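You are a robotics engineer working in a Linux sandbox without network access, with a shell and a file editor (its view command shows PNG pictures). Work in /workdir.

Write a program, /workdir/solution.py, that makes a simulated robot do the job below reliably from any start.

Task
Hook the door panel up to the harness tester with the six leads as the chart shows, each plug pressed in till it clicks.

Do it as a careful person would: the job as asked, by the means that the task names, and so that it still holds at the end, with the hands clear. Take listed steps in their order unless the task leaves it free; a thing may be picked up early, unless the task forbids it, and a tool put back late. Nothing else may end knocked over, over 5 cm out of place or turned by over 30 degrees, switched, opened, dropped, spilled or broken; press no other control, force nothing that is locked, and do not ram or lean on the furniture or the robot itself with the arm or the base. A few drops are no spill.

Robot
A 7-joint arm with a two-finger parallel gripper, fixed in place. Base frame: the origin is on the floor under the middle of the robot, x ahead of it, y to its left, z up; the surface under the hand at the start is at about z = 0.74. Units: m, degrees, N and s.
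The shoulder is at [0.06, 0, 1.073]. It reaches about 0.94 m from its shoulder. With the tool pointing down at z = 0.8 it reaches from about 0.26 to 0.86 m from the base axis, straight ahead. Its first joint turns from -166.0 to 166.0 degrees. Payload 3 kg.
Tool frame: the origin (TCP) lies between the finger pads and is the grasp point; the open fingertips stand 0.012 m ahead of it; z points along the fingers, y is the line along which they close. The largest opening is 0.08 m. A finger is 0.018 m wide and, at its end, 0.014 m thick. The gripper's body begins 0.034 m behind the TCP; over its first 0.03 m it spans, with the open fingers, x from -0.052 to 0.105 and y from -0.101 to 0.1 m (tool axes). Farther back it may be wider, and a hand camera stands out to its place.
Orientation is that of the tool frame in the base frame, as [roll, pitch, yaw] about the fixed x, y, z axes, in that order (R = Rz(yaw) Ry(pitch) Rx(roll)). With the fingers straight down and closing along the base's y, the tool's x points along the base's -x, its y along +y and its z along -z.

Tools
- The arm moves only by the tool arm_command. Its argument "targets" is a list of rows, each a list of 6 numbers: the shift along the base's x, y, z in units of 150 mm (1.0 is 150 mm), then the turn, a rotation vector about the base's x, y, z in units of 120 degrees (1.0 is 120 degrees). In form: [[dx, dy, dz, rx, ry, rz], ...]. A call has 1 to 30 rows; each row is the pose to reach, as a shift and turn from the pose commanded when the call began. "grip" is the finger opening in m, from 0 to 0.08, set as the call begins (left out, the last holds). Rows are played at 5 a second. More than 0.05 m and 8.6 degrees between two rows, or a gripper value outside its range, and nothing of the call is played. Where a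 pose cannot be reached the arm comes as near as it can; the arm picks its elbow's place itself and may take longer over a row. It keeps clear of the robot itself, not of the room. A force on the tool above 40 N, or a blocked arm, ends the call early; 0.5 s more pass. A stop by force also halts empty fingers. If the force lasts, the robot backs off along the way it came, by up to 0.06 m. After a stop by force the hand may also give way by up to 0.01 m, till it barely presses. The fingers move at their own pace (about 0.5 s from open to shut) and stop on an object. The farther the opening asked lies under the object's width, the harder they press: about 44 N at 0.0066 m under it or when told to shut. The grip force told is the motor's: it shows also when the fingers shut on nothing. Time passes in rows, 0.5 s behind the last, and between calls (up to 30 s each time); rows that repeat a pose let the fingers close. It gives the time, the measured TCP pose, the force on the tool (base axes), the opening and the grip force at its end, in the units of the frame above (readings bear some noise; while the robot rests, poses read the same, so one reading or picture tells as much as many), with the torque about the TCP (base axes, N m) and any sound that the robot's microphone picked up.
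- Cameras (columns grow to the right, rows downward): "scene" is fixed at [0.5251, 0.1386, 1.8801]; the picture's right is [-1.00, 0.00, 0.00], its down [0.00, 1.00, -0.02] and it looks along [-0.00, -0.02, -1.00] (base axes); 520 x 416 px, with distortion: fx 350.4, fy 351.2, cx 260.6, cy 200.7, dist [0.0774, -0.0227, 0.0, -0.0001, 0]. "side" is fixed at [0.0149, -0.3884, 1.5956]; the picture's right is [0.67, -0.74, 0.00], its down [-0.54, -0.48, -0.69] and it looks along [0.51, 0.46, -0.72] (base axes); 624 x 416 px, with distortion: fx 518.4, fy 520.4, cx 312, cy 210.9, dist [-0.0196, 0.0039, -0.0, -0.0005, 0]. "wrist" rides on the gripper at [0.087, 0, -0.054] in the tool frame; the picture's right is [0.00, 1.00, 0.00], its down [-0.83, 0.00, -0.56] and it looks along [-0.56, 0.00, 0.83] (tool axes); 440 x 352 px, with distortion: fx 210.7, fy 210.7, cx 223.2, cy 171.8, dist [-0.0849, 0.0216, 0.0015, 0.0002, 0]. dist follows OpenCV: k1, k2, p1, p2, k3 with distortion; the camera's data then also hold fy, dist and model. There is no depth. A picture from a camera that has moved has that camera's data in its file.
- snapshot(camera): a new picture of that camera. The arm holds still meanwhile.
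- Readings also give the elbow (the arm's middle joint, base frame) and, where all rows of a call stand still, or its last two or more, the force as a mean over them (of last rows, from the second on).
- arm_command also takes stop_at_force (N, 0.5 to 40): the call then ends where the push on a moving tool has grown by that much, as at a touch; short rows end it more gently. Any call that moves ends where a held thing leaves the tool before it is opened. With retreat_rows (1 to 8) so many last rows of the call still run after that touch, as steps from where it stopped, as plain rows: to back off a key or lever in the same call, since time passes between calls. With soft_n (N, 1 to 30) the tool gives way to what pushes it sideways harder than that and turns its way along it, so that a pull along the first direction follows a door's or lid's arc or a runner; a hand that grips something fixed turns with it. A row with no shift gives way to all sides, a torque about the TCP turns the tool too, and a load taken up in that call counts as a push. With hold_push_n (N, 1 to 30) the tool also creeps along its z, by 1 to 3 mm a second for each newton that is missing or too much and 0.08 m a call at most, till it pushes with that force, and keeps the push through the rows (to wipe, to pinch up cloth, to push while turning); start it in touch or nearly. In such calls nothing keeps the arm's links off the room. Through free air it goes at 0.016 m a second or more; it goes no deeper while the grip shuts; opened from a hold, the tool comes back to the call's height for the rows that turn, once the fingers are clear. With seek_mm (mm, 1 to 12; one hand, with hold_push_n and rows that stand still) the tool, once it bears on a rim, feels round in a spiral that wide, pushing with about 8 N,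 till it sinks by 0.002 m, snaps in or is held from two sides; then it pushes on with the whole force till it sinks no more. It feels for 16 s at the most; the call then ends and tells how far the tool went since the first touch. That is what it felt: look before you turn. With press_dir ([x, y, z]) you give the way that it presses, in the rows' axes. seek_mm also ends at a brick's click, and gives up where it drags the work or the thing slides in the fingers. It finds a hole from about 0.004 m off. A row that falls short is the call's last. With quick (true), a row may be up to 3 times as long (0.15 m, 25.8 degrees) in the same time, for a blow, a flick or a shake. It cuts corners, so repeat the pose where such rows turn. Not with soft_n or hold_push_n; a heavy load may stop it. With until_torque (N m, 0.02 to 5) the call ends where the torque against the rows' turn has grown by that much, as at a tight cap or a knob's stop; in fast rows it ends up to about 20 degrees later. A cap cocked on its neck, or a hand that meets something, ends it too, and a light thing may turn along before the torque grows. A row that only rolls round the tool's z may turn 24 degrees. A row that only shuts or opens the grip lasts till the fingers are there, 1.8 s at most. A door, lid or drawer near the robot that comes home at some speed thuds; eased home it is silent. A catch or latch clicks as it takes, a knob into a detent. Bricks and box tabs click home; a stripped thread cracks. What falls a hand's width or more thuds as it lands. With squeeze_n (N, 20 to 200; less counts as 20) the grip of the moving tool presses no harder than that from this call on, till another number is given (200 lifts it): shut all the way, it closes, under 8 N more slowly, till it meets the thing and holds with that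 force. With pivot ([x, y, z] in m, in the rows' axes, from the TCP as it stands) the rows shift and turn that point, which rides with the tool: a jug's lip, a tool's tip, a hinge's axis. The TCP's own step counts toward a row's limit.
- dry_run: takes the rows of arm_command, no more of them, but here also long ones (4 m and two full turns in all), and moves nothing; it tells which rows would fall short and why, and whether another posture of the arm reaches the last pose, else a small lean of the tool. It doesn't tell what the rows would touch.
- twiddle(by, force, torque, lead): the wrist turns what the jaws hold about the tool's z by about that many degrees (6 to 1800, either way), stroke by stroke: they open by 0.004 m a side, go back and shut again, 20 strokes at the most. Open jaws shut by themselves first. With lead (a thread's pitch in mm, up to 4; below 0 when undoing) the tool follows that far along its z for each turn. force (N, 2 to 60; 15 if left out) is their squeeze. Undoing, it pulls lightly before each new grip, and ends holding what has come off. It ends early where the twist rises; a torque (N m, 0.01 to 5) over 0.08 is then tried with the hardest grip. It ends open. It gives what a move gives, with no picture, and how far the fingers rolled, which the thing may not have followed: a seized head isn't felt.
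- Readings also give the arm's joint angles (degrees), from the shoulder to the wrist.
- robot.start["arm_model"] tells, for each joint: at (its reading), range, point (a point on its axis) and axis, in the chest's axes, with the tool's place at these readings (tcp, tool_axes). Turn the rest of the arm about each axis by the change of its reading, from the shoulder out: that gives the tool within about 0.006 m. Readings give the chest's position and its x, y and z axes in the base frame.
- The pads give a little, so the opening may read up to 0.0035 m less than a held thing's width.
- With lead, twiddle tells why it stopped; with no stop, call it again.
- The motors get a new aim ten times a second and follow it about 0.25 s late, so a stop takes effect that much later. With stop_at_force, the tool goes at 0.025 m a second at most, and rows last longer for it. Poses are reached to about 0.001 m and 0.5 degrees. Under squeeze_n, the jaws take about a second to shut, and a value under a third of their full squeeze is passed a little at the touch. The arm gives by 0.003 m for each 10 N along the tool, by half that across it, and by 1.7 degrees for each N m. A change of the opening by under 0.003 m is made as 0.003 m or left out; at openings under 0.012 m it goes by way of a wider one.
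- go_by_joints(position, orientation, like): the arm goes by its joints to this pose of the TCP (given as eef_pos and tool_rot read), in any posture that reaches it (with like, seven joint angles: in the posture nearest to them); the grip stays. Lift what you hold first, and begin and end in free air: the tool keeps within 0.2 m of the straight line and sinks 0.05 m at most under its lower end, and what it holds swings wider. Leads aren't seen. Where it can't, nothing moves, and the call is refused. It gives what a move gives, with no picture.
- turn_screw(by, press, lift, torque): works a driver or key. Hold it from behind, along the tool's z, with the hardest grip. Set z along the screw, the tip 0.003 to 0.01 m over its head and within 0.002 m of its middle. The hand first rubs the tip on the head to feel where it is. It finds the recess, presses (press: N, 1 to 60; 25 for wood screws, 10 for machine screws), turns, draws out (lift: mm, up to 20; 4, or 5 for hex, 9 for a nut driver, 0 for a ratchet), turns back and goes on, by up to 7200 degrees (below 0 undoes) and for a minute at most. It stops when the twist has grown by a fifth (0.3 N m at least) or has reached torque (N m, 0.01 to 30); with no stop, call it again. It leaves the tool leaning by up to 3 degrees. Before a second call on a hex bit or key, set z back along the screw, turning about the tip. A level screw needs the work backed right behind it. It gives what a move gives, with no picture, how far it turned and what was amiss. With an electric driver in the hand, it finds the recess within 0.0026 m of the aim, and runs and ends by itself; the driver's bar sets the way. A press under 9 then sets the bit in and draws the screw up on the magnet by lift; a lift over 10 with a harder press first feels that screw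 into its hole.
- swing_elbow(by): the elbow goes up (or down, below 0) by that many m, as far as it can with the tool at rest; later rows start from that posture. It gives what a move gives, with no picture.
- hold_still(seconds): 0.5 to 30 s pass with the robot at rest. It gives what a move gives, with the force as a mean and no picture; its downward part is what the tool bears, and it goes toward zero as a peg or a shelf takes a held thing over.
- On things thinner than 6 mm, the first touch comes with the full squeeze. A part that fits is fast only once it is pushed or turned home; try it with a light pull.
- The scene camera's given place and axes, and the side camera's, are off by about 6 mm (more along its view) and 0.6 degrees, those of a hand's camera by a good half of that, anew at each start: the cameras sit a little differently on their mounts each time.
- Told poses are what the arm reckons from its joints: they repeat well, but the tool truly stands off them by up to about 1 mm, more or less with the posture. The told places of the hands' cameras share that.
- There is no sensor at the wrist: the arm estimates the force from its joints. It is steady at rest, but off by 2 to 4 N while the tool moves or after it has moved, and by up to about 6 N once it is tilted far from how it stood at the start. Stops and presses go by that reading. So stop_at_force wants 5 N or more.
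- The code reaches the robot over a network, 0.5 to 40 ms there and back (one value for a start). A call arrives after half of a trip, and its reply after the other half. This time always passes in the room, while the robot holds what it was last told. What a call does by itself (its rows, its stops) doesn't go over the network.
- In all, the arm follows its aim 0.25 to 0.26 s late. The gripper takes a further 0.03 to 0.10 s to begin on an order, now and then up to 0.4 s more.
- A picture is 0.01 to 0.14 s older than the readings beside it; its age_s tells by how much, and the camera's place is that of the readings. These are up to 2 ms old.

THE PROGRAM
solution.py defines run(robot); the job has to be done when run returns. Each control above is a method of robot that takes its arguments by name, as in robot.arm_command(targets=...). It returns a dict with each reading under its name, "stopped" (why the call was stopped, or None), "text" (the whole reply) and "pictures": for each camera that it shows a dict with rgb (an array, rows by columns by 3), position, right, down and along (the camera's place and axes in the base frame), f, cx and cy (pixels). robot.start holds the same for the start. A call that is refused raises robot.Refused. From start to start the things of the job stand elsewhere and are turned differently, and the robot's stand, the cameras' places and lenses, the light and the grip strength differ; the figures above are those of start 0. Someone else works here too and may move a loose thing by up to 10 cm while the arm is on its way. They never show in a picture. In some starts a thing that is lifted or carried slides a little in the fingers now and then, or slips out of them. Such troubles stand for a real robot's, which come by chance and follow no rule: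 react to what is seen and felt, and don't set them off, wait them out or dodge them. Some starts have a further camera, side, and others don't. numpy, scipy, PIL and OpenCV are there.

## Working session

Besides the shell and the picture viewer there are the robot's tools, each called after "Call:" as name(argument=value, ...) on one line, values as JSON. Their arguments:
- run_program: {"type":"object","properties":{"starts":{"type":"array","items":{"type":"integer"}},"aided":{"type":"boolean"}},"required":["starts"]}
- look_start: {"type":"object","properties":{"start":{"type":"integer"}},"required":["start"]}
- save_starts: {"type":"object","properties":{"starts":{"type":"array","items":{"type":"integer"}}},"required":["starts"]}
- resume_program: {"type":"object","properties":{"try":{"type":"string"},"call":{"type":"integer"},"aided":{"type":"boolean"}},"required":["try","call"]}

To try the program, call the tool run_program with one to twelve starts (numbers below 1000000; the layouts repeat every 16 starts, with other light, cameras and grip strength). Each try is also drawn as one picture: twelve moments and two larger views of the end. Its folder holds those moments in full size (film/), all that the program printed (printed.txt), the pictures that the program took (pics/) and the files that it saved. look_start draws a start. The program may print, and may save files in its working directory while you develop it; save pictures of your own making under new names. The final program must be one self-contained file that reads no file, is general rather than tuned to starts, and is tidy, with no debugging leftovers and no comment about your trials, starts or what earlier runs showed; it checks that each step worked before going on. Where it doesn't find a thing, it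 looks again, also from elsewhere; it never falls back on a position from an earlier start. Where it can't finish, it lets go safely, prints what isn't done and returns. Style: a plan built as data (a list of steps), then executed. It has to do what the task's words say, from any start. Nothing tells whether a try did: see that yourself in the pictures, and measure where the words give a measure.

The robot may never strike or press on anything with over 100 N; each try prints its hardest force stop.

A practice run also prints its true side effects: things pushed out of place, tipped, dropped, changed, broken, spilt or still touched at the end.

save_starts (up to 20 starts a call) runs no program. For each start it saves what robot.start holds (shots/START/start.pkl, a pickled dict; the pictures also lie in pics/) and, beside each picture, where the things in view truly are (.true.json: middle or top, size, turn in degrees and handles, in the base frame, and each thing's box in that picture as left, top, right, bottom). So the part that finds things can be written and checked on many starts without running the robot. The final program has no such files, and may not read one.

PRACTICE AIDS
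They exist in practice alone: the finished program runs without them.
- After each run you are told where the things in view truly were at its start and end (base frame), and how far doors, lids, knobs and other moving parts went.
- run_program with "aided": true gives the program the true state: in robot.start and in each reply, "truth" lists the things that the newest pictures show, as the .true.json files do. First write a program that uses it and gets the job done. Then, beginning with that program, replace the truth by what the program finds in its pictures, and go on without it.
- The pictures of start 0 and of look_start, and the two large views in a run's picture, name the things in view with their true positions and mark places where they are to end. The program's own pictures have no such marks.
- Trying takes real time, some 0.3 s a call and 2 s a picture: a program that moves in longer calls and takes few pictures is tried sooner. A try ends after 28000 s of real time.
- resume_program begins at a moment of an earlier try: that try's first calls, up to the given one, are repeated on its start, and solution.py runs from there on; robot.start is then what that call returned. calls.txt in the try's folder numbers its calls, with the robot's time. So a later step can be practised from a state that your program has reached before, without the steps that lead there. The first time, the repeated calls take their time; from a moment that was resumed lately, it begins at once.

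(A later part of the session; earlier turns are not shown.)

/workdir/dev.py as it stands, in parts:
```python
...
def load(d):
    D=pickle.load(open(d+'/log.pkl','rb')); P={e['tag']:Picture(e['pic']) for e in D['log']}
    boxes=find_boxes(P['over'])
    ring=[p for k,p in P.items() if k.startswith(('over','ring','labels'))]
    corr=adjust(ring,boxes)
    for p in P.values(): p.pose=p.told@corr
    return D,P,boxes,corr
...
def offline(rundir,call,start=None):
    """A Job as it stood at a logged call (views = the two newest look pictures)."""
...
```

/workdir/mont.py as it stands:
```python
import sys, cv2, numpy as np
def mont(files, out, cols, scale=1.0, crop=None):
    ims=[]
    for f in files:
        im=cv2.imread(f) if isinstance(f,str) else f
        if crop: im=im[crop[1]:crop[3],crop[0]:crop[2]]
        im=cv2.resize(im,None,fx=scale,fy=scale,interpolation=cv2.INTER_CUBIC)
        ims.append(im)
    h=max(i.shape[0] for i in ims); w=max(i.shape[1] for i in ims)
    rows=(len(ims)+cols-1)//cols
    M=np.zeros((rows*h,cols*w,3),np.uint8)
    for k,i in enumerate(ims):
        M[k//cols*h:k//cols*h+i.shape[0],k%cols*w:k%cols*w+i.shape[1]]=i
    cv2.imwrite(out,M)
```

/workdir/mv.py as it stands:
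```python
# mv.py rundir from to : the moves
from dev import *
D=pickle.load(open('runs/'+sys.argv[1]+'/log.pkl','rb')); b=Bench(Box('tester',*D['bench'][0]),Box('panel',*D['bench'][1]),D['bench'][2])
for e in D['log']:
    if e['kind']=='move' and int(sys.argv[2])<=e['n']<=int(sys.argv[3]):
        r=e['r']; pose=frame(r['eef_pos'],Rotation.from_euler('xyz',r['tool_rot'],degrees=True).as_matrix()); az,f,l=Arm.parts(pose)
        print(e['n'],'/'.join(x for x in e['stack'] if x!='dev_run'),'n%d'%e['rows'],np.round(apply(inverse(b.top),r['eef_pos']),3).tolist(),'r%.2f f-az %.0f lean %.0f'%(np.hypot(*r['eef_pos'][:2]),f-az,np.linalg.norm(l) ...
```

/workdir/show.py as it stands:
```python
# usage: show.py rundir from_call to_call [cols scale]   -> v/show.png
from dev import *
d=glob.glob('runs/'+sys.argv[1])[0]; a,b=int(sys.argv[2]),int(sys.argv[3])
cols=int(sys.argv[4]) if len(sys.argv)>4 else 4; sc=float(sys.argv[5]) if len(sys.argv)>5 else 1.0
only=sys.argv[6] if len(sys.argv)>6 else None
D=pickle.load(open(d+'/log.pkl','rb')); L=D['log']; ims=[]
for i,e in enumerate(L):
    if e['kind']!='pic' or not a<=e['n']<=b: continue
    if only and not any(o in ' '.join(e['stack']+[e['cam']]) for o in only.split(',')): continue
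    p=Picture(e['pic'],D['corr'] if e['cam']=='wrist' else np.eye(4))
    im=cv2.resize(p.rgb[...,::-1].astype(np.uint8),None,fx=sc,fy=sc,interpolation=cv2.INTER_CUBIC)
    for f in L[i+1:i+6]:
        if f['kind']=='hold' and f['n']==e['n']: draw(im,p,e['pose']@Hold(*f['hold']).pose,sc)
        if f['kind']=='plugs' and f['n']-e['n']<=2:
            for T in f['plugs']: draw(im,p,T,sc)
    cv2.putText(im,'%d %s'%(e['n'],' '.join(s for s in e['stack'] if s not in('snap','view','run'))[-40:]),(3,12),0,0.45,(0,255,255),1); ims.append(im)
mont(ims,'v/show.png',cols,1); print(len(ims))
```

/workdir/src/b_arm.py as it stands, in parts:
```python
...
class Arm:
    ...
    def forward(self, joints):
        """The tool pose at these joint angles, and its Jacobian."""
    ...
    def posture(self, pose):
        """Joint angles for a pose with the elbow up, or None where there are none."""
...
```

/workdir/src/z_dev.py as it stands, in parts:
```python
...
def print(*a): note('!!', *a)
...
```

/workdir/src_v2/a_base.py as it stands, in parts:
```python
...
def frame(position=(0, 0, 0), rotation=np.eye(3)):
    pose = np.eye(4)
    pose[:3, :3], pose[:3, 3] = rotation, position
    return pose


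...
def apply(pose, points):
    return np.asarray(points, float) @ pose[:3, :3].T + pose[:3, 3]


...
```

Call:
run_program(starts=[16,19], aided=true)

```text
start 16: the program ran to its end; ended at 1658 s after 828 calls; force stops 1, the hardest at 40 N; side effects: none; picture: runs/022_start16/film.png
truly, at the start (base frame, m): red lead middle [0.433, 0.527, 0.745]; red plug middle [0.411, 0.418, 0.747], turned 69.0 degrees; red plug middle [0.451, 0.417, 0.747], turned -1.0 degrees; green lead middle [0.494, 0.555, 0.744]; green plug middle [0.529, 0.455, 0.747], turned -42.0 degrees; green plug middle [0.565, 0.463, 0.747], turned 117.0 degrees; white lead middle [0.645, 0.487, 0.743]; white plug middle [0.603, 0.382, 0.747], turned -175.0 degrees; white plug middle [0.642, 0.374, 0.747], turned -60.0 degrees; yellow lead middle [0.483, -0.266, 0.743]; yellow plug middle [0.46, -0.156, 0.747], turned 95.0 degrees; yellow plug middle [0.5, -0.155, 0.747], turned -156.0 degrees; orange lead middle [0.439, -0.184, 0.744]; orange plug middle [0.439, -0.072, 0.747], turned 70.0 degrees; orange plug middle [0.478, -0.083, 0.747], turned 105.0 degrees; blue lead middle [0.723, -0.23, 0.743]
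truly, at the end (base frame, m): red lead middle [0.491, 0.217, 0.815]; red plug middle [0.497, 0.287, 0.783], turned -5.0 degrees; red plug middle [0.574, 0.224, 0.809], turned -1.0 degrees; green lead middle [0.513, 0.082, 0.816]; green plug middle [0.464, 0.009, 0.783], turned -4.0 degrees; green plug middle [0.577, 0.056, 0.809], turned 1.0 degrees; white lead middle [0.52, 0.09, 0.808]; white plug middle [0.575, 0.169, 0.809], turned 3.0 degrees; white plug middle [0.471, 0.065, 0.783], turned 174.0 degrees; yellow lead middle [0.523, 0.191, 0.818]; yellow plug middle [0.573, 0.28, 0.809], turned -177.0 degrees; yellow plug middle [0.484, 0.176, 0.783], turned -7.0 degrees; orange lead middle [0.539, 0.099, 0.836]; orange plug middle [0.477, 0.12, 0.783], turned -7.0 degrees; orange plug middle [0.578, 0.001, 0.809], turned 0.0 degrees; blue lead middle [0.522, 0.156, 0.813]

start 19: the program ran to its end; ended at 1365 s after 683 calls; force stops 2, the hardest at 44 N; side effects: none; picture: runs/022_start19/film.png
truly, at the start (base frame, m): red lead middle [0.067, 0.562, 0.743]; red plug middle [0.17, 0.518, 0.747], turned -81.0 degrees; red plug middle [0.179, 0.557, 0.747], turned 25.0 degrees; green lead middle [0.228, 0.642, 0.743]; green plug middle [0.27, 0.538, 0.747], turned -131.0 degrees; green plug middle [0.304, 0.56, 0.747], turned -16.0 degrees; white lead middle [0.285, 0.724, 0.743]; white plug middle [0.326, 0.62, 0.747], turned -132.0 degrees; white plug middle [0.36, 0.641, 0.747], turned -17.0 degrees; yellow lead middle [0.669, 0.056, 0.744]; yellow plug middle [0.562, 0.088, 0.747], turned 65.0 degrees; yellow plug middle [0.579, 0.124, 0.747], turned -15.0 degrees; orange lead middle [0.708, 0.079, 0.744]; orange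 plug middle [0.657, 0.179, 0.747], turned 131.0 degrees; orange plug middle [0.695, 0.19, 0.747], turned 180.0 degrees; blue lead middle [0.775, 0.207, 0.743]
truly, at the end (base frame, m): red lead middle [0.371, 0.467, 0.861]; red plug middle [0.362, 0.444, 0.783], turned 37.0 degrees; red plug middle [0.452, 0.496, 0.809], turned 28.0 degrees; green lead middle [0.559, 0.27, 0.816]; green plug middle [0.538, 0.227, 0.783], turned 41.0 degrees; green plug middle [0.536, 0.349, 0.809], turned -150.0 degrees; white lead middle [0.519, 0.346, 0.82]; white plug middle [0.502, 0.27, 0.783], turned 41.0 degrees; white plug middle [0.48, 0.447, 0.809], turned -150.0 degrees; yellow lead middle [0.466, 0.453, 0.847]; yellow plug middle [0.424, 0.544, 0.809], turned 28.0 degrees; yellow plug middle [0.432, 0.358, 0.783], turned 40.0 degrees; orange lead middle [0.518, 0.349, 0.861]; orange plug middle [0.467, 0.314, 0.783], turned -141.0 degrees; orange plug middle [0.564, 0.302, 0.809], turned -151.0 degrees; blue lead middle [0.421, 0.442, 0.815]
```

```bash
cd /workdir; cat > nn.sh <<'EOF'
#!/bin/bash
# compact notes
grep -v "feel_rise/touch F.*the force on the tool changed" runs/$1/notes.txt | sed -e 's/stopped in row [0-9]*: //' -e 's/it sank and bears again, or is held from two sides;/SANK/' -e 's/the force on the tool changed by as much as was aske/TOUCH/' -e 's/ \[\]$//' -e 's/  */ /g' -e 's/, /,/g' | cut -c1-${2:-130}
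EOF
chmod +x nn.sh; ./nn.sh 022_start16 | grep -v "hold@\|grasp@" | head -150
```

```text
{'yellow': [0.31,0.01],'blue': [0.26,0.23],'orange': [0.23,-0.01],'red': [-0.27,-0.06],'white': [-0.24,0.13],'green': [-0.32,0.05]
== white panel 5 call 25 t 48 q [44,45,8,56,-3,94,13]
!! white lead into panel socket 5: the arm fell short
 call 47 recover/put_down/touch F [1,-1,0] TOUCH 
 put down at [0.34,0.14] call 47
== white panel 5 call 50 t 108 q [27,-10,-8,118,-1,72,3]
 call 80 enter F [2,0,3] SANK snap [0.4,0.0,-8.8]
 looks@82 True match 0.25 rise 0.1 true [0]
 felt@85 0.9
== white tester 3 call 88 t 188 q [66,-31,-57,147,-31,55,-141]
 call 112 enter F [2,-2,0] SANK [-1.5,1.1,-6.1]
 felt@116 6.5
 call 117 thumb F [-4,-2,18] snap
 felt@119 1.5
 call 120 thumb F [-9,-3,28] 
 call 121 thumb F [-5,-2,16] 
 felt@122 1.4
!! white lead into tester socket 3: the plug has not gone home
 call 127 recover/park/untwist F [0,0,0] 
== white tester 3 call 127 t 268 q [19,-10,0,119,0,72,2]
 felt@135 1.4
 call 136 thumb F [-8,-5,28] 
 call 137 thumb F [-3,-4,17] 
 felt@138 1.1
== blue panel 2 call 141 t 291 q [16,4,2,125,0,52,17]
 felt@170 7.2
 call 171 thumb F [-6,-2,28] 
 call 172 thumb F [-3,-1,16] 
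 felt@173 6.9
 call 174 thumb F [-7,-3,26] snap
 call 175 thumb F [-3,-1,14] 
 felt@176 1.6
!! blue lead into panel socket 2: the plug has not gone home
== blue panel 2 call 179 t 376 q [33,-6,-5,136,-1,49,-144]
 felt@187 1.6
 call 188 thumb F [-8,-3,27] 
 call 189 thumb F [-4,-1,15] 
 felt@190 1.3
 call 191 thumb F [-9,-5,27] 
 call 192 thumb F [-6,-3,15] 
 felt@193 1.1
== blue tester 4 call 196 t 405 q [32,-4,-3,135,-1,50,36]
 call 206 fetch/pick F [0,0,0] the held thing left the tool; the commanded pose is 
!! blue lead into tester socket 4: the arm stopped: the held thing left the tool; the commanded pose is now the measured one
 put down at [-0.28,0.01] call 208
== blue tester 4 call 212 t 441 q [-7,-12,24,119,5,72,-2]
!! blue lead into tester socket 4: held like this,the plug cannot go into its socket
 put down at [-0.28,0.01] call 234
== blue tester 4 call 236 t 490 q [33,15,9,110,-3,55,92]
!! blue lead into tester socket 4: held like this,the plug cannot go into its socket
 put down at [-0.28,0.01] call 254
== blue tester 4 call 256 t 530 q [31,15,11,110,-3,55,92]
!! blue lead into tester socket 4: the fingers stand at 0.0209 m: the plug is askew or has slipped out
 put down at [-0.27,0.07] call 269
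== blue tester 4 call 271 t 562 q [40,21,-2,101,1,58,105]
!! blue lead into tester socket 4: held like this,the plug cannot go into its socket
 put down at [-0.28,0.01] call 289
== blue tester 4 call 291 t 606 q [36,15,7,109,-2,56,92]
 call 313 enter F [0,-1,1] SANK [2.1,1.6,-2.4]
 felt@317 6.0
 call 318 thumb F [-6,-3,27] snap
 call 319 thumb F [-1,-2,15] 
 felt@320 1.1
== red panel 1 call 323 t 671 q [-32,2,44,128,-2,50,-167]
 call 325 park/untwist F [2,-2,1] 
 call 348 enter F [1,-1,0] SANK snap [1.1,1.3,-8.4]
 looks@350 True match 0.22 rise 0.7 true [0]
 felt@353 2.1
 call 354 thumb F [-7,-6,28] 
 call 355 thumb F [-2,-3,14] 
 felt@356 1.7
 call 357 thumb F [-8,-5,28] 
 call 358 thumb F [-4,-3,16] 
 felt@359 1.6
!! red lead into panel socket 1: the plug has not gone home
== red panel 1 call 362 t 749 q [12,1,21,129,-1,50,-140]
 felt@370 1.6
 call 371 thumb F [-5,-4,26] 
 call 372 thumb F [-2,-4,15] 
 felt@373 1.5
 call 374 thumb F [-6,-7,28] 
 call 375 thumb F [-3,-5,18] 
 felt@376 1.4
 call 381 draw_out F [1,-1,-1] pop
 drawn out@381
 call 388 enter F [1,-1,0] SANK snap [1.3,0.9,-11.0]
 looks@390 True match 0.24 rise -0.3 true [0]
 felt@393 1.3
 call 394 thumb F [-7,-8,29] 
 call 395 thumb F [-3,-5,17] 
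 felt@396 1.2
== red tester 2 call 399 t 814 q [19,1,14,128,0,51,40]
!! red lead into tester socket 2: the fingers stand at 0.0209 m: the plug is askew or has slipped out
 put down at [-0.38,-0.04] call 416
 call 421 recover/park/untwist F [1,-2,2] 
== red tester 2 call 421 t 856 q [18,-10,1,119,0,72,2]
 call 429 pick/come_round/touch F [2,0,1] TOUCH 
 call 443 enter F [1,0,0] SANK snap [1.0,0.2,-8.6]
 looks@445 True match 0.34 rise 0.2 true [0]
 felt@448 1.3
 call 449 thumb F [-8,-6,28] 
 call 450 thumb F [-5,-4,17] 
 felt@451 1.0
== green panel 6 call 454 t 919 q [8,7,16,121,-2,52,-156]
 call 480 enter F [2,-2,1] SANK snap [0.0,-0.4,-9.4]
 looks@482 True match 0.27 rise 0.3 true [0]
 felt@485 1.9
 call 486 thumb F [-5,5,28] 
 call 487 thumb F [-1,5,14] 
 felt@488 1.0
== green tester 5 call 491 t 995 q [21,-20,-20,150,-9,49,-75]
 call 525 enter F [2,-3,2] SANK snap [-0.1,-0.6,-6.4]
 looks@527 True match 0.23 rise 0.1 true [0]
 felt@530 1.8
 call 531 thumb F [-6,0,28] 
 call 532 thumb F [-2,0,16] 
 felt@533 1.2
== yellow tester 1 call 536 t 1080 q [44,1,-38,129,0,51,-85]
 felt@566 4.9
 call 567 thumb F [-4,-5,26] snap
 call 568 thumb F [-4,-4,17] 
 felt@569 1.0
== yellow panel 3 call 572 t 1168 q [72,15,-45,116,13,55,-161]
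 call 574 park/untwist F [2,0,0] 
 call 599 enter/touch F [2,0,3] TOUCH 
 call 600 enter F [0,-1,5] SANK [0.5,-0.5,-10.1]
 felt@604 5.8
 call 605 thumb F [-4,-3,28] snap
 call 606 thumb F [-2,-1,16] 
 felt@607 3.4
 call 608 thumb F [-3,-6,30] 
 call 609 thumb F [0,-3,16] 
 felt@610 3.0
!! yellow lead into panel socket 3: the plug has not gone home
== yellow panel 3 call 613 t 1250 q [39,-10,-16,140,-4,49,32]
 felt@621 3.6
 call 622 thumb F [1,-2,5] the force on the tool passed its limit at 40 N (the 
 felt@624 3.6
 call 625 thumb F [-3,-6,29] 
 call 626 thumb F [-1,-4,17] 
 felt@627 2.5
 call 632 draw_out F [2,0,-1] pop
 drawn out@632
 call 639 enter F [1,-1,4] SANK [-0.6,-0.5,-11.6]
 felt@643 3.7
 call 644 thumb F [-6,-3,29] 
 call 645 thumb F [-3,-2,17] 
 felt@646 3.4
 call 647 thumb F [-5,-6,27] 
 call 648 thumb F [-3,-4,17] 
```

```bash
cd /workdir && ./nn.sh 022_start16 | grep -v "hold@\|grasp@\|thumb F \[[-0-9,]*\] $" | tail -n +106 | head -70; echo; ./nn.sh 022_start16 160 | awk '/== blue tester 4 call 196/,/== red panel 1 call 323/' | grep "hold@\|grasp@\|=="; python mv.py 022_start16 36 48 | cut -c1-130
```

```text
 felt@624 3.6
 felt@627 2.5
 call 632 draw_out F [2,0,-1] pop
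 drawn out@632
 call 639 enter F [1,-1,4] SANK [-0.6,-0.5,-11.6]
 felt@643 3.7
 felt@646 3.4
 felt@649 3.3
!! yellow lead into panel socket 3: the plug has not gone home
== yellow panel 3 call 652 t 1316 q [31,-9,-8,140,-2,49,30]
 felt@660 3.7
 call 661 thumb F [-4,-5,29] snap
 felt@663 2.0
 felt@666 1.8
 call 671 draw_out F [2,0,-1] pop
 drawn out@671
 call 686 enter F [-1,-2,4] SANK snap [0.2,-0.1,-8.0]
 looks@688 True match 0.30 rise -0.5 true [0]
 felt@691 1.5
 felt@694 1.2
== orange tester 6 call 697 t 1407 q [31,-10,-9,141,-2,49,30]
 call 707 fetch/pick F [3,-1,-1] the held thing left the tool; the commanded pose is 
!! orange lead into tester socket 6: the arm stopped: the held thing left the tool; the commanded pose is now the measured one
 put down at [0.28,0.08] call 710
== orange tester 6 call 713 t 1442 q [38,-11,-18,119,-4,72,5]
 call 725 pick/come_round/touch F [0,-1,-1] TOUCH 
!! orange lead into tester socket 6: held like this,the plug cannot go into its socket
 put down at [0.28,0.11] call 739
 call 743 recover/park/untwist F [1,-1,-2] 
== orange tester 6 call 743 t 1507 q [18,-10,0,119,0,72,2]
 call 766 enter F [0,-2,2] SANK snap [0.1,0.5,-8.0]
 looks@768 False match 0.07 rise 0.3 true [0]
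 felt@771 1.4
 felt@774 1.1
== orange panel 4 call 777 t 1567 q [4,0,-4,130,0,50,89]
 call 807 enter F [2,-1,1] SANK snap [-1.8,0.3,-10.9]
 looks@809 True match 0.34 rise 0.1 true [0]
 felt@812 1.1
 call 825 park/untwist F [2,-1,-2] 
!! All twelve plugs have clicked home.
END seated 12 t 1658 cpu 87

== blue tester 4 call 196 t 405 q [32,-4,-3,135,-1,50,36]
 grasp@200 plug [-0.248,0.06,0.009] r 0.68 head 130 pitch 0 xup 0.00 | ang 90 w0 lean 12 open 26 of 1 err
== blue tester 4 call 212 t 441 q [-7,-12,24,119,5,72,-2]
 grasp@220 plug [-0.235,0.077,0.007] r 0.68 head 110 pitch 0 xup 1.00 | ang 90 w1 lean 12 open 29 of 1 err
 hold@227 [1.0,0.4,15.3] 86 w1 ov59 guess [5.0,12.0] 90 match 0.34 used 
 hold@232 [-12.1,-0.4,21.5] 23 w1 ov0 guess [-4.0,22.0] 12 match 0.41 used 
== blue tester 4 call 236 t 490 q [33,15,9,110,-3,55,92]
 grasp@240 plug [-0.237,0.028,0.007] r 0.65 head -56 pitch 0 xup 1.00 | ang 90 w1 lean 12 open 29 of 1 err
 hold@247 [1.2,-0.0,14.3] 86 w1 ov79 guess [5.0,12.0] 90 match 0.39 KEPT 
 hold@252 [-8.0,-0.2,19.3] 23 w1 ov24 guess [-3.0,22.0] 12 match 0.40 used 
== blue tester 4 call 256 t 530 q [31,15,11,110,-3,55,92]
 grasp@261 plug [-0.241,0.023,0.007] r 0.65 head -41 pitch 0 xup 1.00 | ang 50 w1 lean 40 open 27 of 1 err
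== blue tester 4 call 271 t 562 q [40,21,-2,101,1,58,105]
 grasp@275 plug [-0.234,0.07,0.007] r 0.68 head -78 pitch 0 xup 1.00 | ang 80 w1 lean 16 open 29 of 1 err
 hold@282 [2.1,-0.3,15.1] 74 w1 ov75 guess [3.0,14.0] 80 match 0.41 KEPT 
 hold@287 [-9.1,-0.1,20.3] 16 w1 ov20 guess [-5.0,22.0] 12 match 0.41 used 
== blue tester 4 call 291 t 606 q [36,15,7,109,-2,56,92]
 grasp@295 plug [-0.246,0.02,0.007] r 0.65 head -64 pitch 0 xup 1.00 | ang 90 w1 lean 12 open 29 of 1 err
 hold@302 [2.8,-0.2,13.7] 86 w1 ov92 guess [5.0,12.0] 90 match 0.40 KEPT 
 hold@307 [-6.5,-0.2,19.7] 21 w1 ov32 guess [-3.0,22.0] 12 match 0.41 used 
 hold@310 [-5.0,0.1,18.2] 21 w1 ov53 guess [-6.0,20.0] 21 match 0.35 used 
== red panel 1 call 323 t 671 q [-32,2,44,128,-2,50,-167]
37 fetch/stand_up/carry n13 [-0.204, 0.112, 0.109] r0.70 f-az 61 lean 24 o17.6 F [1, -1, 2] q [3, 34, 28, 115, 15, 24, -79]  
38 fetch/stand_up/touch n1 [-0.195, 0.112, 0.078] r0.69 f-az 62 lean 24 o17.6 F [3, -1, 0] q [3, 38, 28, 114, 14, 22, -80]  
39 fetch/stand_up n16 [-0.183, 0.112, 0.092] r0.68 f-az 63 lean 1 o17.6 F [0, 4, -2] q [23, 34, 8, 109, -6, 38, -56]  
40 fetch/stand_up n4 [-0.195, 0.112, 0.132] r0.69 f-az 62 lean 0 o17.6 F [0, -1, -1] q [23, 30, 9, 107, -6, 43, -55]  
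42 fetch/lay_tail n30 [0.196, 0.131, 0.564] r0.60 f-az 158 lean 16 o17.6 F [2, 0, -1] q [-8, 14, 0, 63, 6, 118, -159]  
43 fetch/lay_tail n5 [0.316, 0.135, 0.564] r0.63 f-az 188 lean 20 o17.6 F [2, -1, -1] q [-16, 36, -2, 27, -3, 137, -191]  
44 recover/put_down/lay_tail n29 [0.386, 0.139, 0.395] r0.65 f-az 32 lean 1 o17.6 F [1, 0, 0] q [-11, 7, -14, 100, 1, 74, -35]  
45 recover/put_down/lay_tail n14 [0.43, 0.14, 0.395] r0.67 f-az -67 lean 15 o17.6 F [3, -1, -1] q [-12, 15, -23, 89, 19, 85, 55]  
46 recover/put_down/lay_tail n21 [0.336, 0.14, 0.064] r0.64 f-az -75 lean 15 o17.6 F [2, -1, -1] q [-7, 33, -16, 115, 34, 43, 45] 
47 recover/put_down/touch n1 [0.336, 0.141, 0.034] r0.64 f-az -75 lean 15 o17.6 F [1, -1, 0] q [-8, 37, -14, 114, 36, 41, 43] stop
48 recover/let_go/release n1 [0.336, 0.141, 0.034] r0.64 f-az -75 lean 15 o29.5 F [1, -1, 0] q [-8, 37, -14, 114, 36, 41, 43]  
```

```bash
cd /workdir && ./nn.sh 022_start19 | grep -v "hold@\|grasp@\|thumb F \[[-0-9,]*\] $" | awk '/felt@/{sub(/felt@[0-9]*/,"f");printf "%s",$0;next}{printf "\n%s",$0}' | sed -e 's/ q \[.*\]//' | cut -c1-120
```

```text
{'yellow': [0.27,-0.09],'blue': [0.22,0.16],'orange': [0.28,0.06],'red': [-0.33,-0.09],'white': [-0.29,0.1],'green': [-0
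== white panel 5 call 23 t 46
 call 48 enter F [2,3,-1] SANK snap [1.4,1.1,-8.9]
 looks@50 True match 0.22 rise 0.2 true [0] f 0.6
== white tester 3 call 56 t 107
 call 59 park/untwist F [0,0,-2] 
 call 68 pick/come_round/touch F [1,0,0] TOUCH 
 call 70 pick/come_round/touch F [0,0,0] TOUCH 
 call 89 enter F [-1,-1,-1] SANK snap [3.3,3.8,-12.0]
 looks@91 False match 0.17 rise 0.2 true [0] f 0.5
== blue panel 2 call 97 t 191
 call 132 enter F [-1,-1,0] SANK snap [0.0,0.3,-6.1]
 looks@134 True match 0.31 rise 0.7 true f 1.4 f 0.6
== blue tester 4 call 143 t 298
 call 166 enter F [0,1,-1] SANK snap [0.9,-0.7,-8.7]
 looks@168 True match 0.27 rise 0.3 true f 0.8
== red panel 1 call 174 t 359
 call 197 enter F [0,0,0] SANK snap [0.6,0.5,-6.5]
 looks@199 True match 0.34 rise 0.2 true [0] f 0.7
== red tester 2 call 205 t 419
 call 229 enter F [0,-1,0] SANK snap [0.9,1.0,-7.7]
 looks@231 True match 0.34 rise 0.6 true [0] f 1.6 f 1.1
== green panel 6 call 240 t 483
 call 267 enter F [-1,-2,1] SANK [1.4,0.0,-4.3] f 6.1 f 4.7
 call 275 thumb F [-4,-5,23] snap f 1.2
== green tester 5 call 280 t 569
 call 283 park/untwist F [0,-1,1] 
 call 307 enter F [0,-1,-1] SANK snap [0.4,0.3,-6.4]
 looks@309 True match 0.21 rise 0.9 true [0] f 1.1
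== yellow tester 1 call 315 t 644
 call 341 enter F [1,-2,0] SANK snap [-0.2,-0.3,-8.3]
 looks@343 True match 0.33 rise -0.0 true [0] f 0.3
== yellow panel 3 call 349 t 711
 call 371 enter F [0,0,0] SANK [2.1,-0.1,-5.4] f 5.4
 call 376 thumb F [-4,-8,28] snap f 0.9
== orange tester 6 call 381 t 776
 call 383 park/untwist F [0,-2,0] 
 call 392 fetch/pick F [0,1,3] the force on the tool passed its limit at 40 N (the 
!! orange lead into tester socket 6: the fingers stand at 0.0270 m: the plug is askew or has slipped out
 put down at [0.28,0.05] call 396
== orange tester 6 call 398 t 814
!! orange lead into tester socket 6: the plug is no longer where it lay
 call 411 recover/park/untwist F [0,0,0] 
== orange tester 6 call 411 t 847
 pinched [-0.111,0.0,0.004] opening 0.003 call 424
!! orange lead into tester socket 6: the plug has to be laid elsewhere first
 put down at [0.28,-0.04] call 427
== orange tester 6 call 429 t 885
!! orange lead into tester socket 6: the fingers stand at 0.0213 m: the plug is askew or has slipped out
 put down at [0.34,-0.01] call 443
== orange tester 6 call 446 t 924
!! orange lead into tester socket 6: the plug is no longer where it lay
 call 459 recover/park/untwist F [0,0,-2] 
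== orange tester 6 call 459 t 950
 pinched [-0.059,0.0,0.004] opening 0.003 call 476
!! orange lead into tester socket 6: the plug has to be laid elsewhere first
 put down at [0.34,-0.01] call 480
== orange tester 6 call 482 t 999
 call 505 enter F [2,-1,-1] SANK snap [-0.1,-0.1,-8.2]
 looks@507 False match 0.06 rise -0.1 true [0] f 0.6
== orange panel 4 call 513 t 1063
 call 540 enter F [0,0,0] SANK snap [1.1,0.7,-8.1]
 looks@542 True match 0.35 rise 0.8 true [1] f 1.7 f 0.8
 call 551 let_go F [3,0,-4] the force on the tool passed its limit at 44 N (the 
 call 552 inspect/look_at/travel F [0,0,-1] pop,thud
!! the tester has been shifted by 0.027 m
!! the panel has been shifted by 0.017 m
!! the orange plug is out of tester socket 6
== orange tester 6 call 560 t 1144 f None
 no grasp [[0.211,0.003,0.014]]
!! orange lead into tester socket 6: the hand has no room to take the lead
== orange tester 6 call 583 t 1182 f None
 no grasp [[0.211,0.003,0.014]]
!! orange lead into tester socket 6: the hand has no room to take the lead
== orange tester 6 call 602 t 1217 f None
 no grasp [[0.21,0.004,0.015]]
 pinched [0.044,0.0,0.004] opening 0.003 call 625
!! orange lead into tester socket 6: the plug has to be laid elsewhere first
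 put down at [0.28,-0.02] call 627
== orange tester 6 call 629 t 1268 f None
 call 663 enter F [-2,0,3] SANK snap [-0.2,-0.1,-8.1]
 looks@665 True match 0.28 rise 0.2 true [0] f 0.6
!! All twelve plugs have clicked home.
END seated 12 t 1365 cpu 92
```

```bash
cd /workdir && python mv.py 022_start19 530 553 | cut -c1-128; python show.py 022_start19 528 556 4 1
```

```text
530 fetch/stand_up/touch n1 [0.185, 0.092, 0.077] r0.70 f-az -75 lean 16 o17.5 F [1, -1, 0] q [44, 38, -17, 107, -9, 34, 89]  
531 fetch/stand_up n16 [0.165, 0.094, 0.092] r0.70 f-az -76 lean 1 o17.9 F [4, -3, -1] q [33, 35, -6, 106, 4, 39, 75]  
532 fetch/stand_up n4 [0.179, 0.093, 0.133] r0.70 f-az -75 lean 0 o17.5 F [0, 1, -2] q [31, 31, -6, 106, 5, 43, 74]  
534 fetch/carry n26 [0.089, 0.045, 0.239] r0.63 f-az 82 lean 8 o17.5 F [2, 0, 0] q [15, 11, 16, 120, 6, 49, -85]  
535 fetch/carry n20 [0.027, 0.01, 0.115] r0.59 f-az 189 lean 13 o17.5 F [0, 0, -2] q [17, 25, 23, 119, -14, 52, -175]  
536 enter n2 [0.027, 0.009, 0.115] r0.58 f-az 189 lean 13 o17.5 F [0, 1, -2] q [17, 25, 23, 119, -14, 52, -175]  
538 enter n3 [0.028, 0.01, 0.089] r0.59 f-az 188 lean 17 o17.5 F [0, 0, 0] q [18, 30, 22, 116, -15, 54, -174]  
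539 enter/touch n1 [0.027, 0.01, 0.07] r0.59 f-az 189 lean 16 o17.5 F [2, -1, 0] q [18, 32, 22, 116, -16, 52, -173]  
540 enter n5 [0.027, 0.012, 0.059] r0.59 f-az 190 lean 18 o17.1 F [0, 0, 0] q [18, 34, 22, 114, -17, 54, -174] stopped in row 5:
541 release n1 [0.027, 0.012, 0.059] r0.59 f-az 190 lean 18 o29.3 F [0, 0, 1] q [18, 34, 22, 114, -17, 54, -174]  
543 thumb n4 [0.029, 0.001, 0.087] r0.58 f-az 189 lean 1 o29.3 F [1, 0, -1] q [14, 24, 23, 131, -18, 29, -173]  
544 thumb n2 [0.028, 0.002, 0.087] r0.58 f-az 189 lean 0 o10.3 F [1, 1, 0] q [14, 24, 23, 130, -18, 30, -172]  
545 thumb/feel_rise/touch n21 [0.028, 0.001, 0.076] r0.58 f-az 189 lean 0 o10.3 F [1, 0, 0] q [15, 25, 22, 130, -20, 28, -171] s
546 thumb n8 [0.029, 0.001, 0.075] r0.58 f-az 189 lean 0 o10.3 F [-5, -8, 28] q [15, 25, 22, 130, -20, 28, -171]  
547 thumb n1 [0.029, 0.001, 0.075] r0.58 f-az 189 lean 0 o10.3 F [-2, -6, 16] q [15, 25, 22, 130, -20, 28, -171]  
548 thumb/feel_rise/touch n9 [0.029, 0.001, 0.075] r0.58 f-az 189 lean 0 o10.3 F [1, -2, 0] q [15, 25, 22, 130, -20, 28, -171] s
549 thumb n1 [0.029, 0.001, 0.078] r0.58 f-az 189 lean 0 o10.3 F [1, -1, -1] q [14, 25, 22, 131, -20, 28, -171]  
550 thumb/release n1 [0.029, 0.001, 0.078] r0.58 f-az 189 lean 0 o27.4 F [1, -1, -1] q [14, 25, 22, 131, -20, 28, -171]  
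551 let_go n9 [0.026, 0.0, 0.115] r0.58 f-az 190 lean 5 o27.4 F [3, 0, -4] q [8, 21, 29, 130, -11, 36, -180] stopped in row 6: t
552 inspect/look_at/travel n26 [-0.007, 0.082, 0.245] r0.65 f-az 21 lean 14 o80.2 F [0, 0, -1] q [26, 24, 20, 97, -11, 74, -10] 
553 inspect/look_at/travel n4 [-0.01, 0.091, 0.241] r0.66 f-az 7 lean 15 o80.2 F [0, 0, -1] q [28, 27, 18, 94, -9, 76, 2]  
6
```

View /workdir/v/show.png

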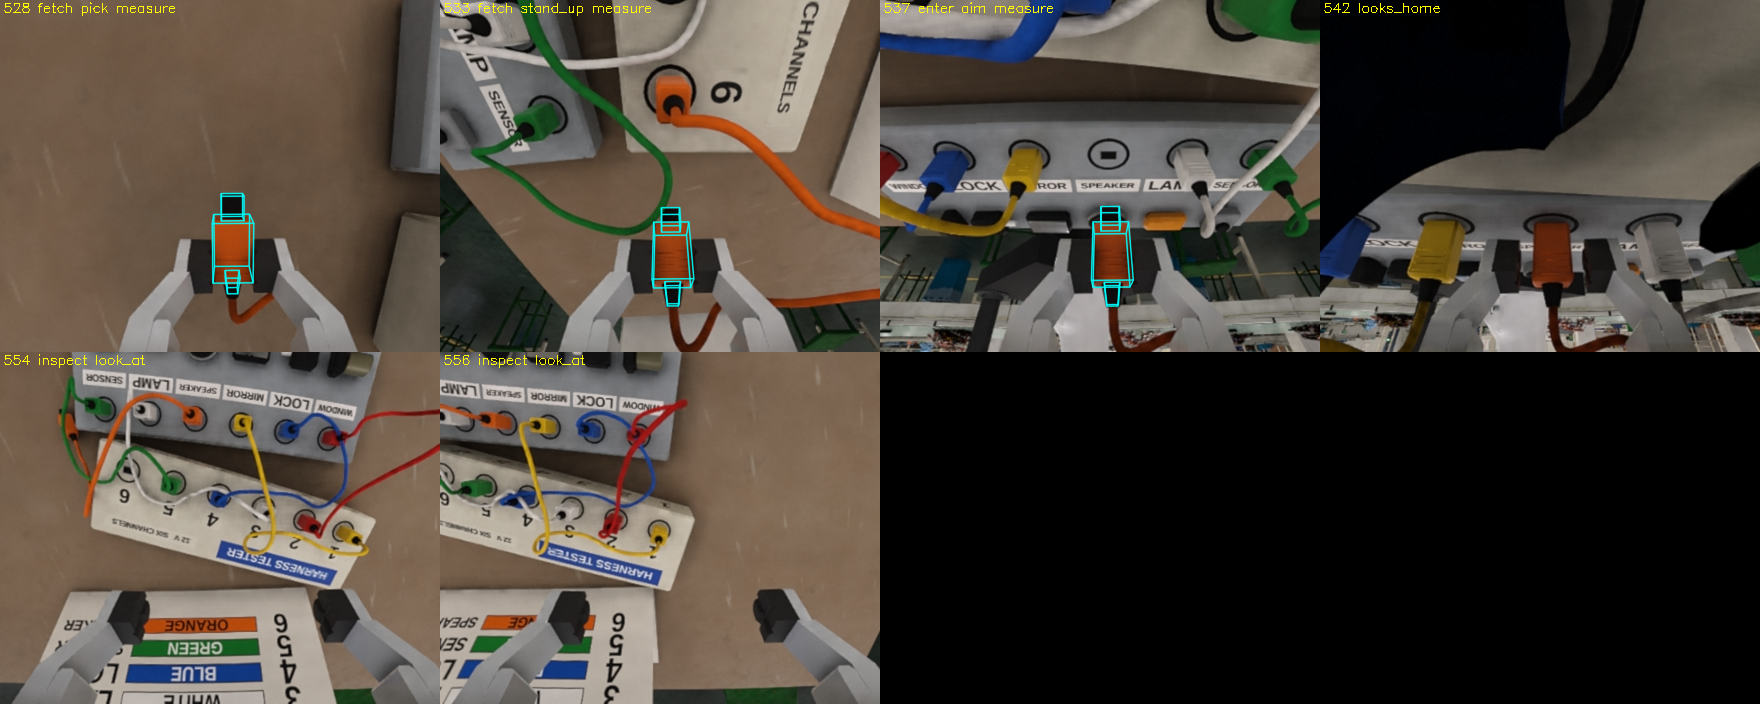

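```bash
cd /workdir && ls runs/022_start19/film | head -30; grep -E "^ *(53[3-9]|54[0-9]|55[0-3])\b" runs/022_start19/calls.txt | cut -c1-60 | tr '\n' ';' | cut -c1-900; python - <<'EOF'
import pickle
D=pickle.load(open('runs/022_start19/log.pkl','rb'))
for e in D['log']:
    if e['kind']=='move' and e['n'] in (551,552): print(e['r']['stopped'], e['r']['torque'])
EOF
```

```text
00_0s.png
01_44s.png
02_99s.png
03_144s.png
04_215s.png
05_313s.png
06_497s.png
07_691s.png
08_852s.png
09_999s.png
10_1233s.png
11_1365s.png
533 1093.6 s snapshot;534 1100.1 s arm_command;535 1104.6 s arm_command;536 1106.0 s arm_command;537 1106.0 s snapshot;538 1108.1 s arm_command;539 1109.3 s arm_command;540 1113.5 s arm_command;541 1114.4 s arm_command;542 1114.4 s snapshot;543 1115.8 s arm_command;544 1117.5 s arm_command;545 1121.2 s arm_command;546 1123.4 s arm_command;547 1124.1 s arm_command;548 1125.3 s arm_command;549 1126.0 s arm_command;550 1126.9 s arm_command;551 1128.6 s arm_command;552 1134.4 s arm_command;553 1135.7 s arm_command;
stopped in row 6: the force on the tool passed its limit at 44 N (the readings are from after the stop); the commanded pose is now the measured one [-0.01, 0.21, 0.04]
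None [-0.05, 0.0, 0.02]
```

```bash
cd /workdir && cat runs/01[0-6]_*/notes.txt runs/022_*/notes.txt 2>/dev/null | grep "hold@.*err" | python -c "
import sys,re,numpy as np
R=[]
for l in sys.stdin:
    m=re.search(r'\[(.*?)\] (-?\d+) w(\d).*match ([\d.]+) used \| err \[(.*?)\] tilt (\d+) true (\d+)',l)
    if m: R.append([*eval(m[1]),int(m[2]),int(m[3]),float(m[4]),*eval(m[5]),int(m[6]),int(m[7])])
R=np.array(R)
for lo,hi in ((-40,0),(0,8),(8,14),(14,20),(20,35)):
    m=(R[:,3]>=lo)&(R[:,3]<hi)
    if m.sum(): print(lo,hi,m.sum(),'match %.2f'%R[m,5].mean(),'err mean',np.round(R[m,6:9].mean(0),1),'sd',np.round(R[m,6:9].std(0),1),'tilt err',np.round(np.abs(R[m,9]-R[m,10]).mean(),1),'mid',np.round(R[m][:,[0,2]].mean(0),1))
"; ./nn.sh 022_start16 170 | grep -B3 "askew\|left the tool;" | grep "grasp@\|!!" | cut -c1-125;  ./nn.sh 022_start19 170 | grep -B3 "askew" | grep "grasp@\|!!"| cut -c1-125; cat runs/017_start{1[6-9],2[0-6]}/notes.txt | grep -c "askew\|left the tool; the commanded pose is now"
```

```text
-40 0 2 match 0.33 err mean [-1.3  0.4  1. ] sd [0.9 0.  0.6] tilt err 1.0 mid [ 2.5 13.8]
8 14 10 match 0.34 err mean [-0.2 -0.4  0.6] sd [1.5 0.4 1.3] tilt err 1.2 mid [-4.2 13.7]
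14 20 63 match 0.34 err mean [ 0.   0.  -0.2] sd [1.  0.6 0.9] tilt err 0.6 mid [-6.9 14.5]
20 35 14 match 0.34 err mean [ 0.4  0.1 -0.1] sd [1.1 0.5 0.9] tilt err 1.7 mid [-6.4 11.8]
 grasp@200 plug [-0.248,0.06,0.009] r 0.68 head 130 pitch 0 xup 0.00 | ang 90 w0 lean 12 open 26 of 1 err
!! blue lead into tester socket 4: the arm stopped: the held thing left the tool; the commanded pose is now the measured one
 grasp@261 plug [-0.241,0.023,0.007] r 0.65 head -41 pitch 0 xup 1.00 | ang 50 w1 lean 40 open 27 of 1 err
!! blue lead into tester socket 4: the fingers stand at 0.0209 m: the plug is askew or has slipped out
 grasp@407 plug [-0.343,-0.015,0.007] r 0.69 head 151 pitch 0 xup 1.00 | ang 90 w1 lean 0 open 27 of 1 err [[0.8,0.5,-3.5]]
!! red lead into tester socket 2: the fingers stand at 0.0209 m: the plug is askew or has slipped out
 grasp@701 plug [0.238,0.044,0.007] r 0.52 head -119 pitch 0 xup 1.00 | ang 80 w1 lean 16 open 29 of 2 err [[-0.5,-1.1,0.5]]
!! orange lead into tester socket 6: the arm stopped: the held thing left the tool; the commanded pose is now the measured on
 grasp@387 plug [0.249,0.023,0.014] r 0.66 head 109 pitch -5 xup 0.73 | ang 50 w1 lean 40 open 37 of 1 err [[4.0,-4.7,4.9]]
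!! orange lead into tester socket 6: the fingers stand at 0.0270 m: the plug is askew or has slipped out
 grasp@433 plug [0.436,-0.016,0.007] r 0.73 head 11 pitch 0 xup 1.00 | ang 80 w1 lean 10 open 27 of 2 err [[0.9,-0.6,-4.5]]
!! orange lead into tester socket 6: the fingers stand at 0.0213 m: the plug is askew or has slipped out
11
```

```bash
cd /workdir && python show.py 022_start16 198 296 5 0.8 look_at; python - <<'EOF'
import sys; sys.path.insert(0,'/workdir')
from dev import *
job,D=offline('022_start16',43)
a=job.arm
for e in D['log']:
    if e['kind']=='move' and e['n'] in (42,43):
        r=e['r']; pose=frame(r['eef_pos'],Rotation.from_euler('xyz',r['tool_rot'],degrees=True).as_matrix())
        arm=apply(pose,Z*-0.21)-apply(a.chest,a.model['point'][1]); print(np.linalg.norm(arm), a.posture(pose), r['joint angles'])
# reach as a function of q4
for q4 in (10,27,35,45,55):
    p,_=a.forward(np.array([0,30,0,q4,0,180-30-q4+0,0.])); print(q4, np.round(p[:3,2],2), np.linalg.norm(apply(p,Z*-0.21)-apply(a.chest,a.model['point'][1])))
EOF
```

```text
14
0.7385598146999053 [  -8.6231   13.8687    0.7394   63.3571    5.4037  117.464  -158.9445] [-8.4, 13.9, 0.4, 63.3, 5.5, 117.5, -159.0]
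0.7706666804366853 [ -16.17     33.6079   -0.915    31.2676   -3.3193  135.069  -190.7443] [-15.8, 36.1, -2.0, 26.6, -2.8, 137.1, -191.1]
10 [-0.  0. -1.] 0.7683692897143813
27 [-0.  0. -1.] 0.7857119980999149
35 [-0.  0. -1.] 0.7879101774407733
45 [-0.  0. -1.] 0.7852607792938381
55 [-0.  0. -1.] 0.7766355124833504
```

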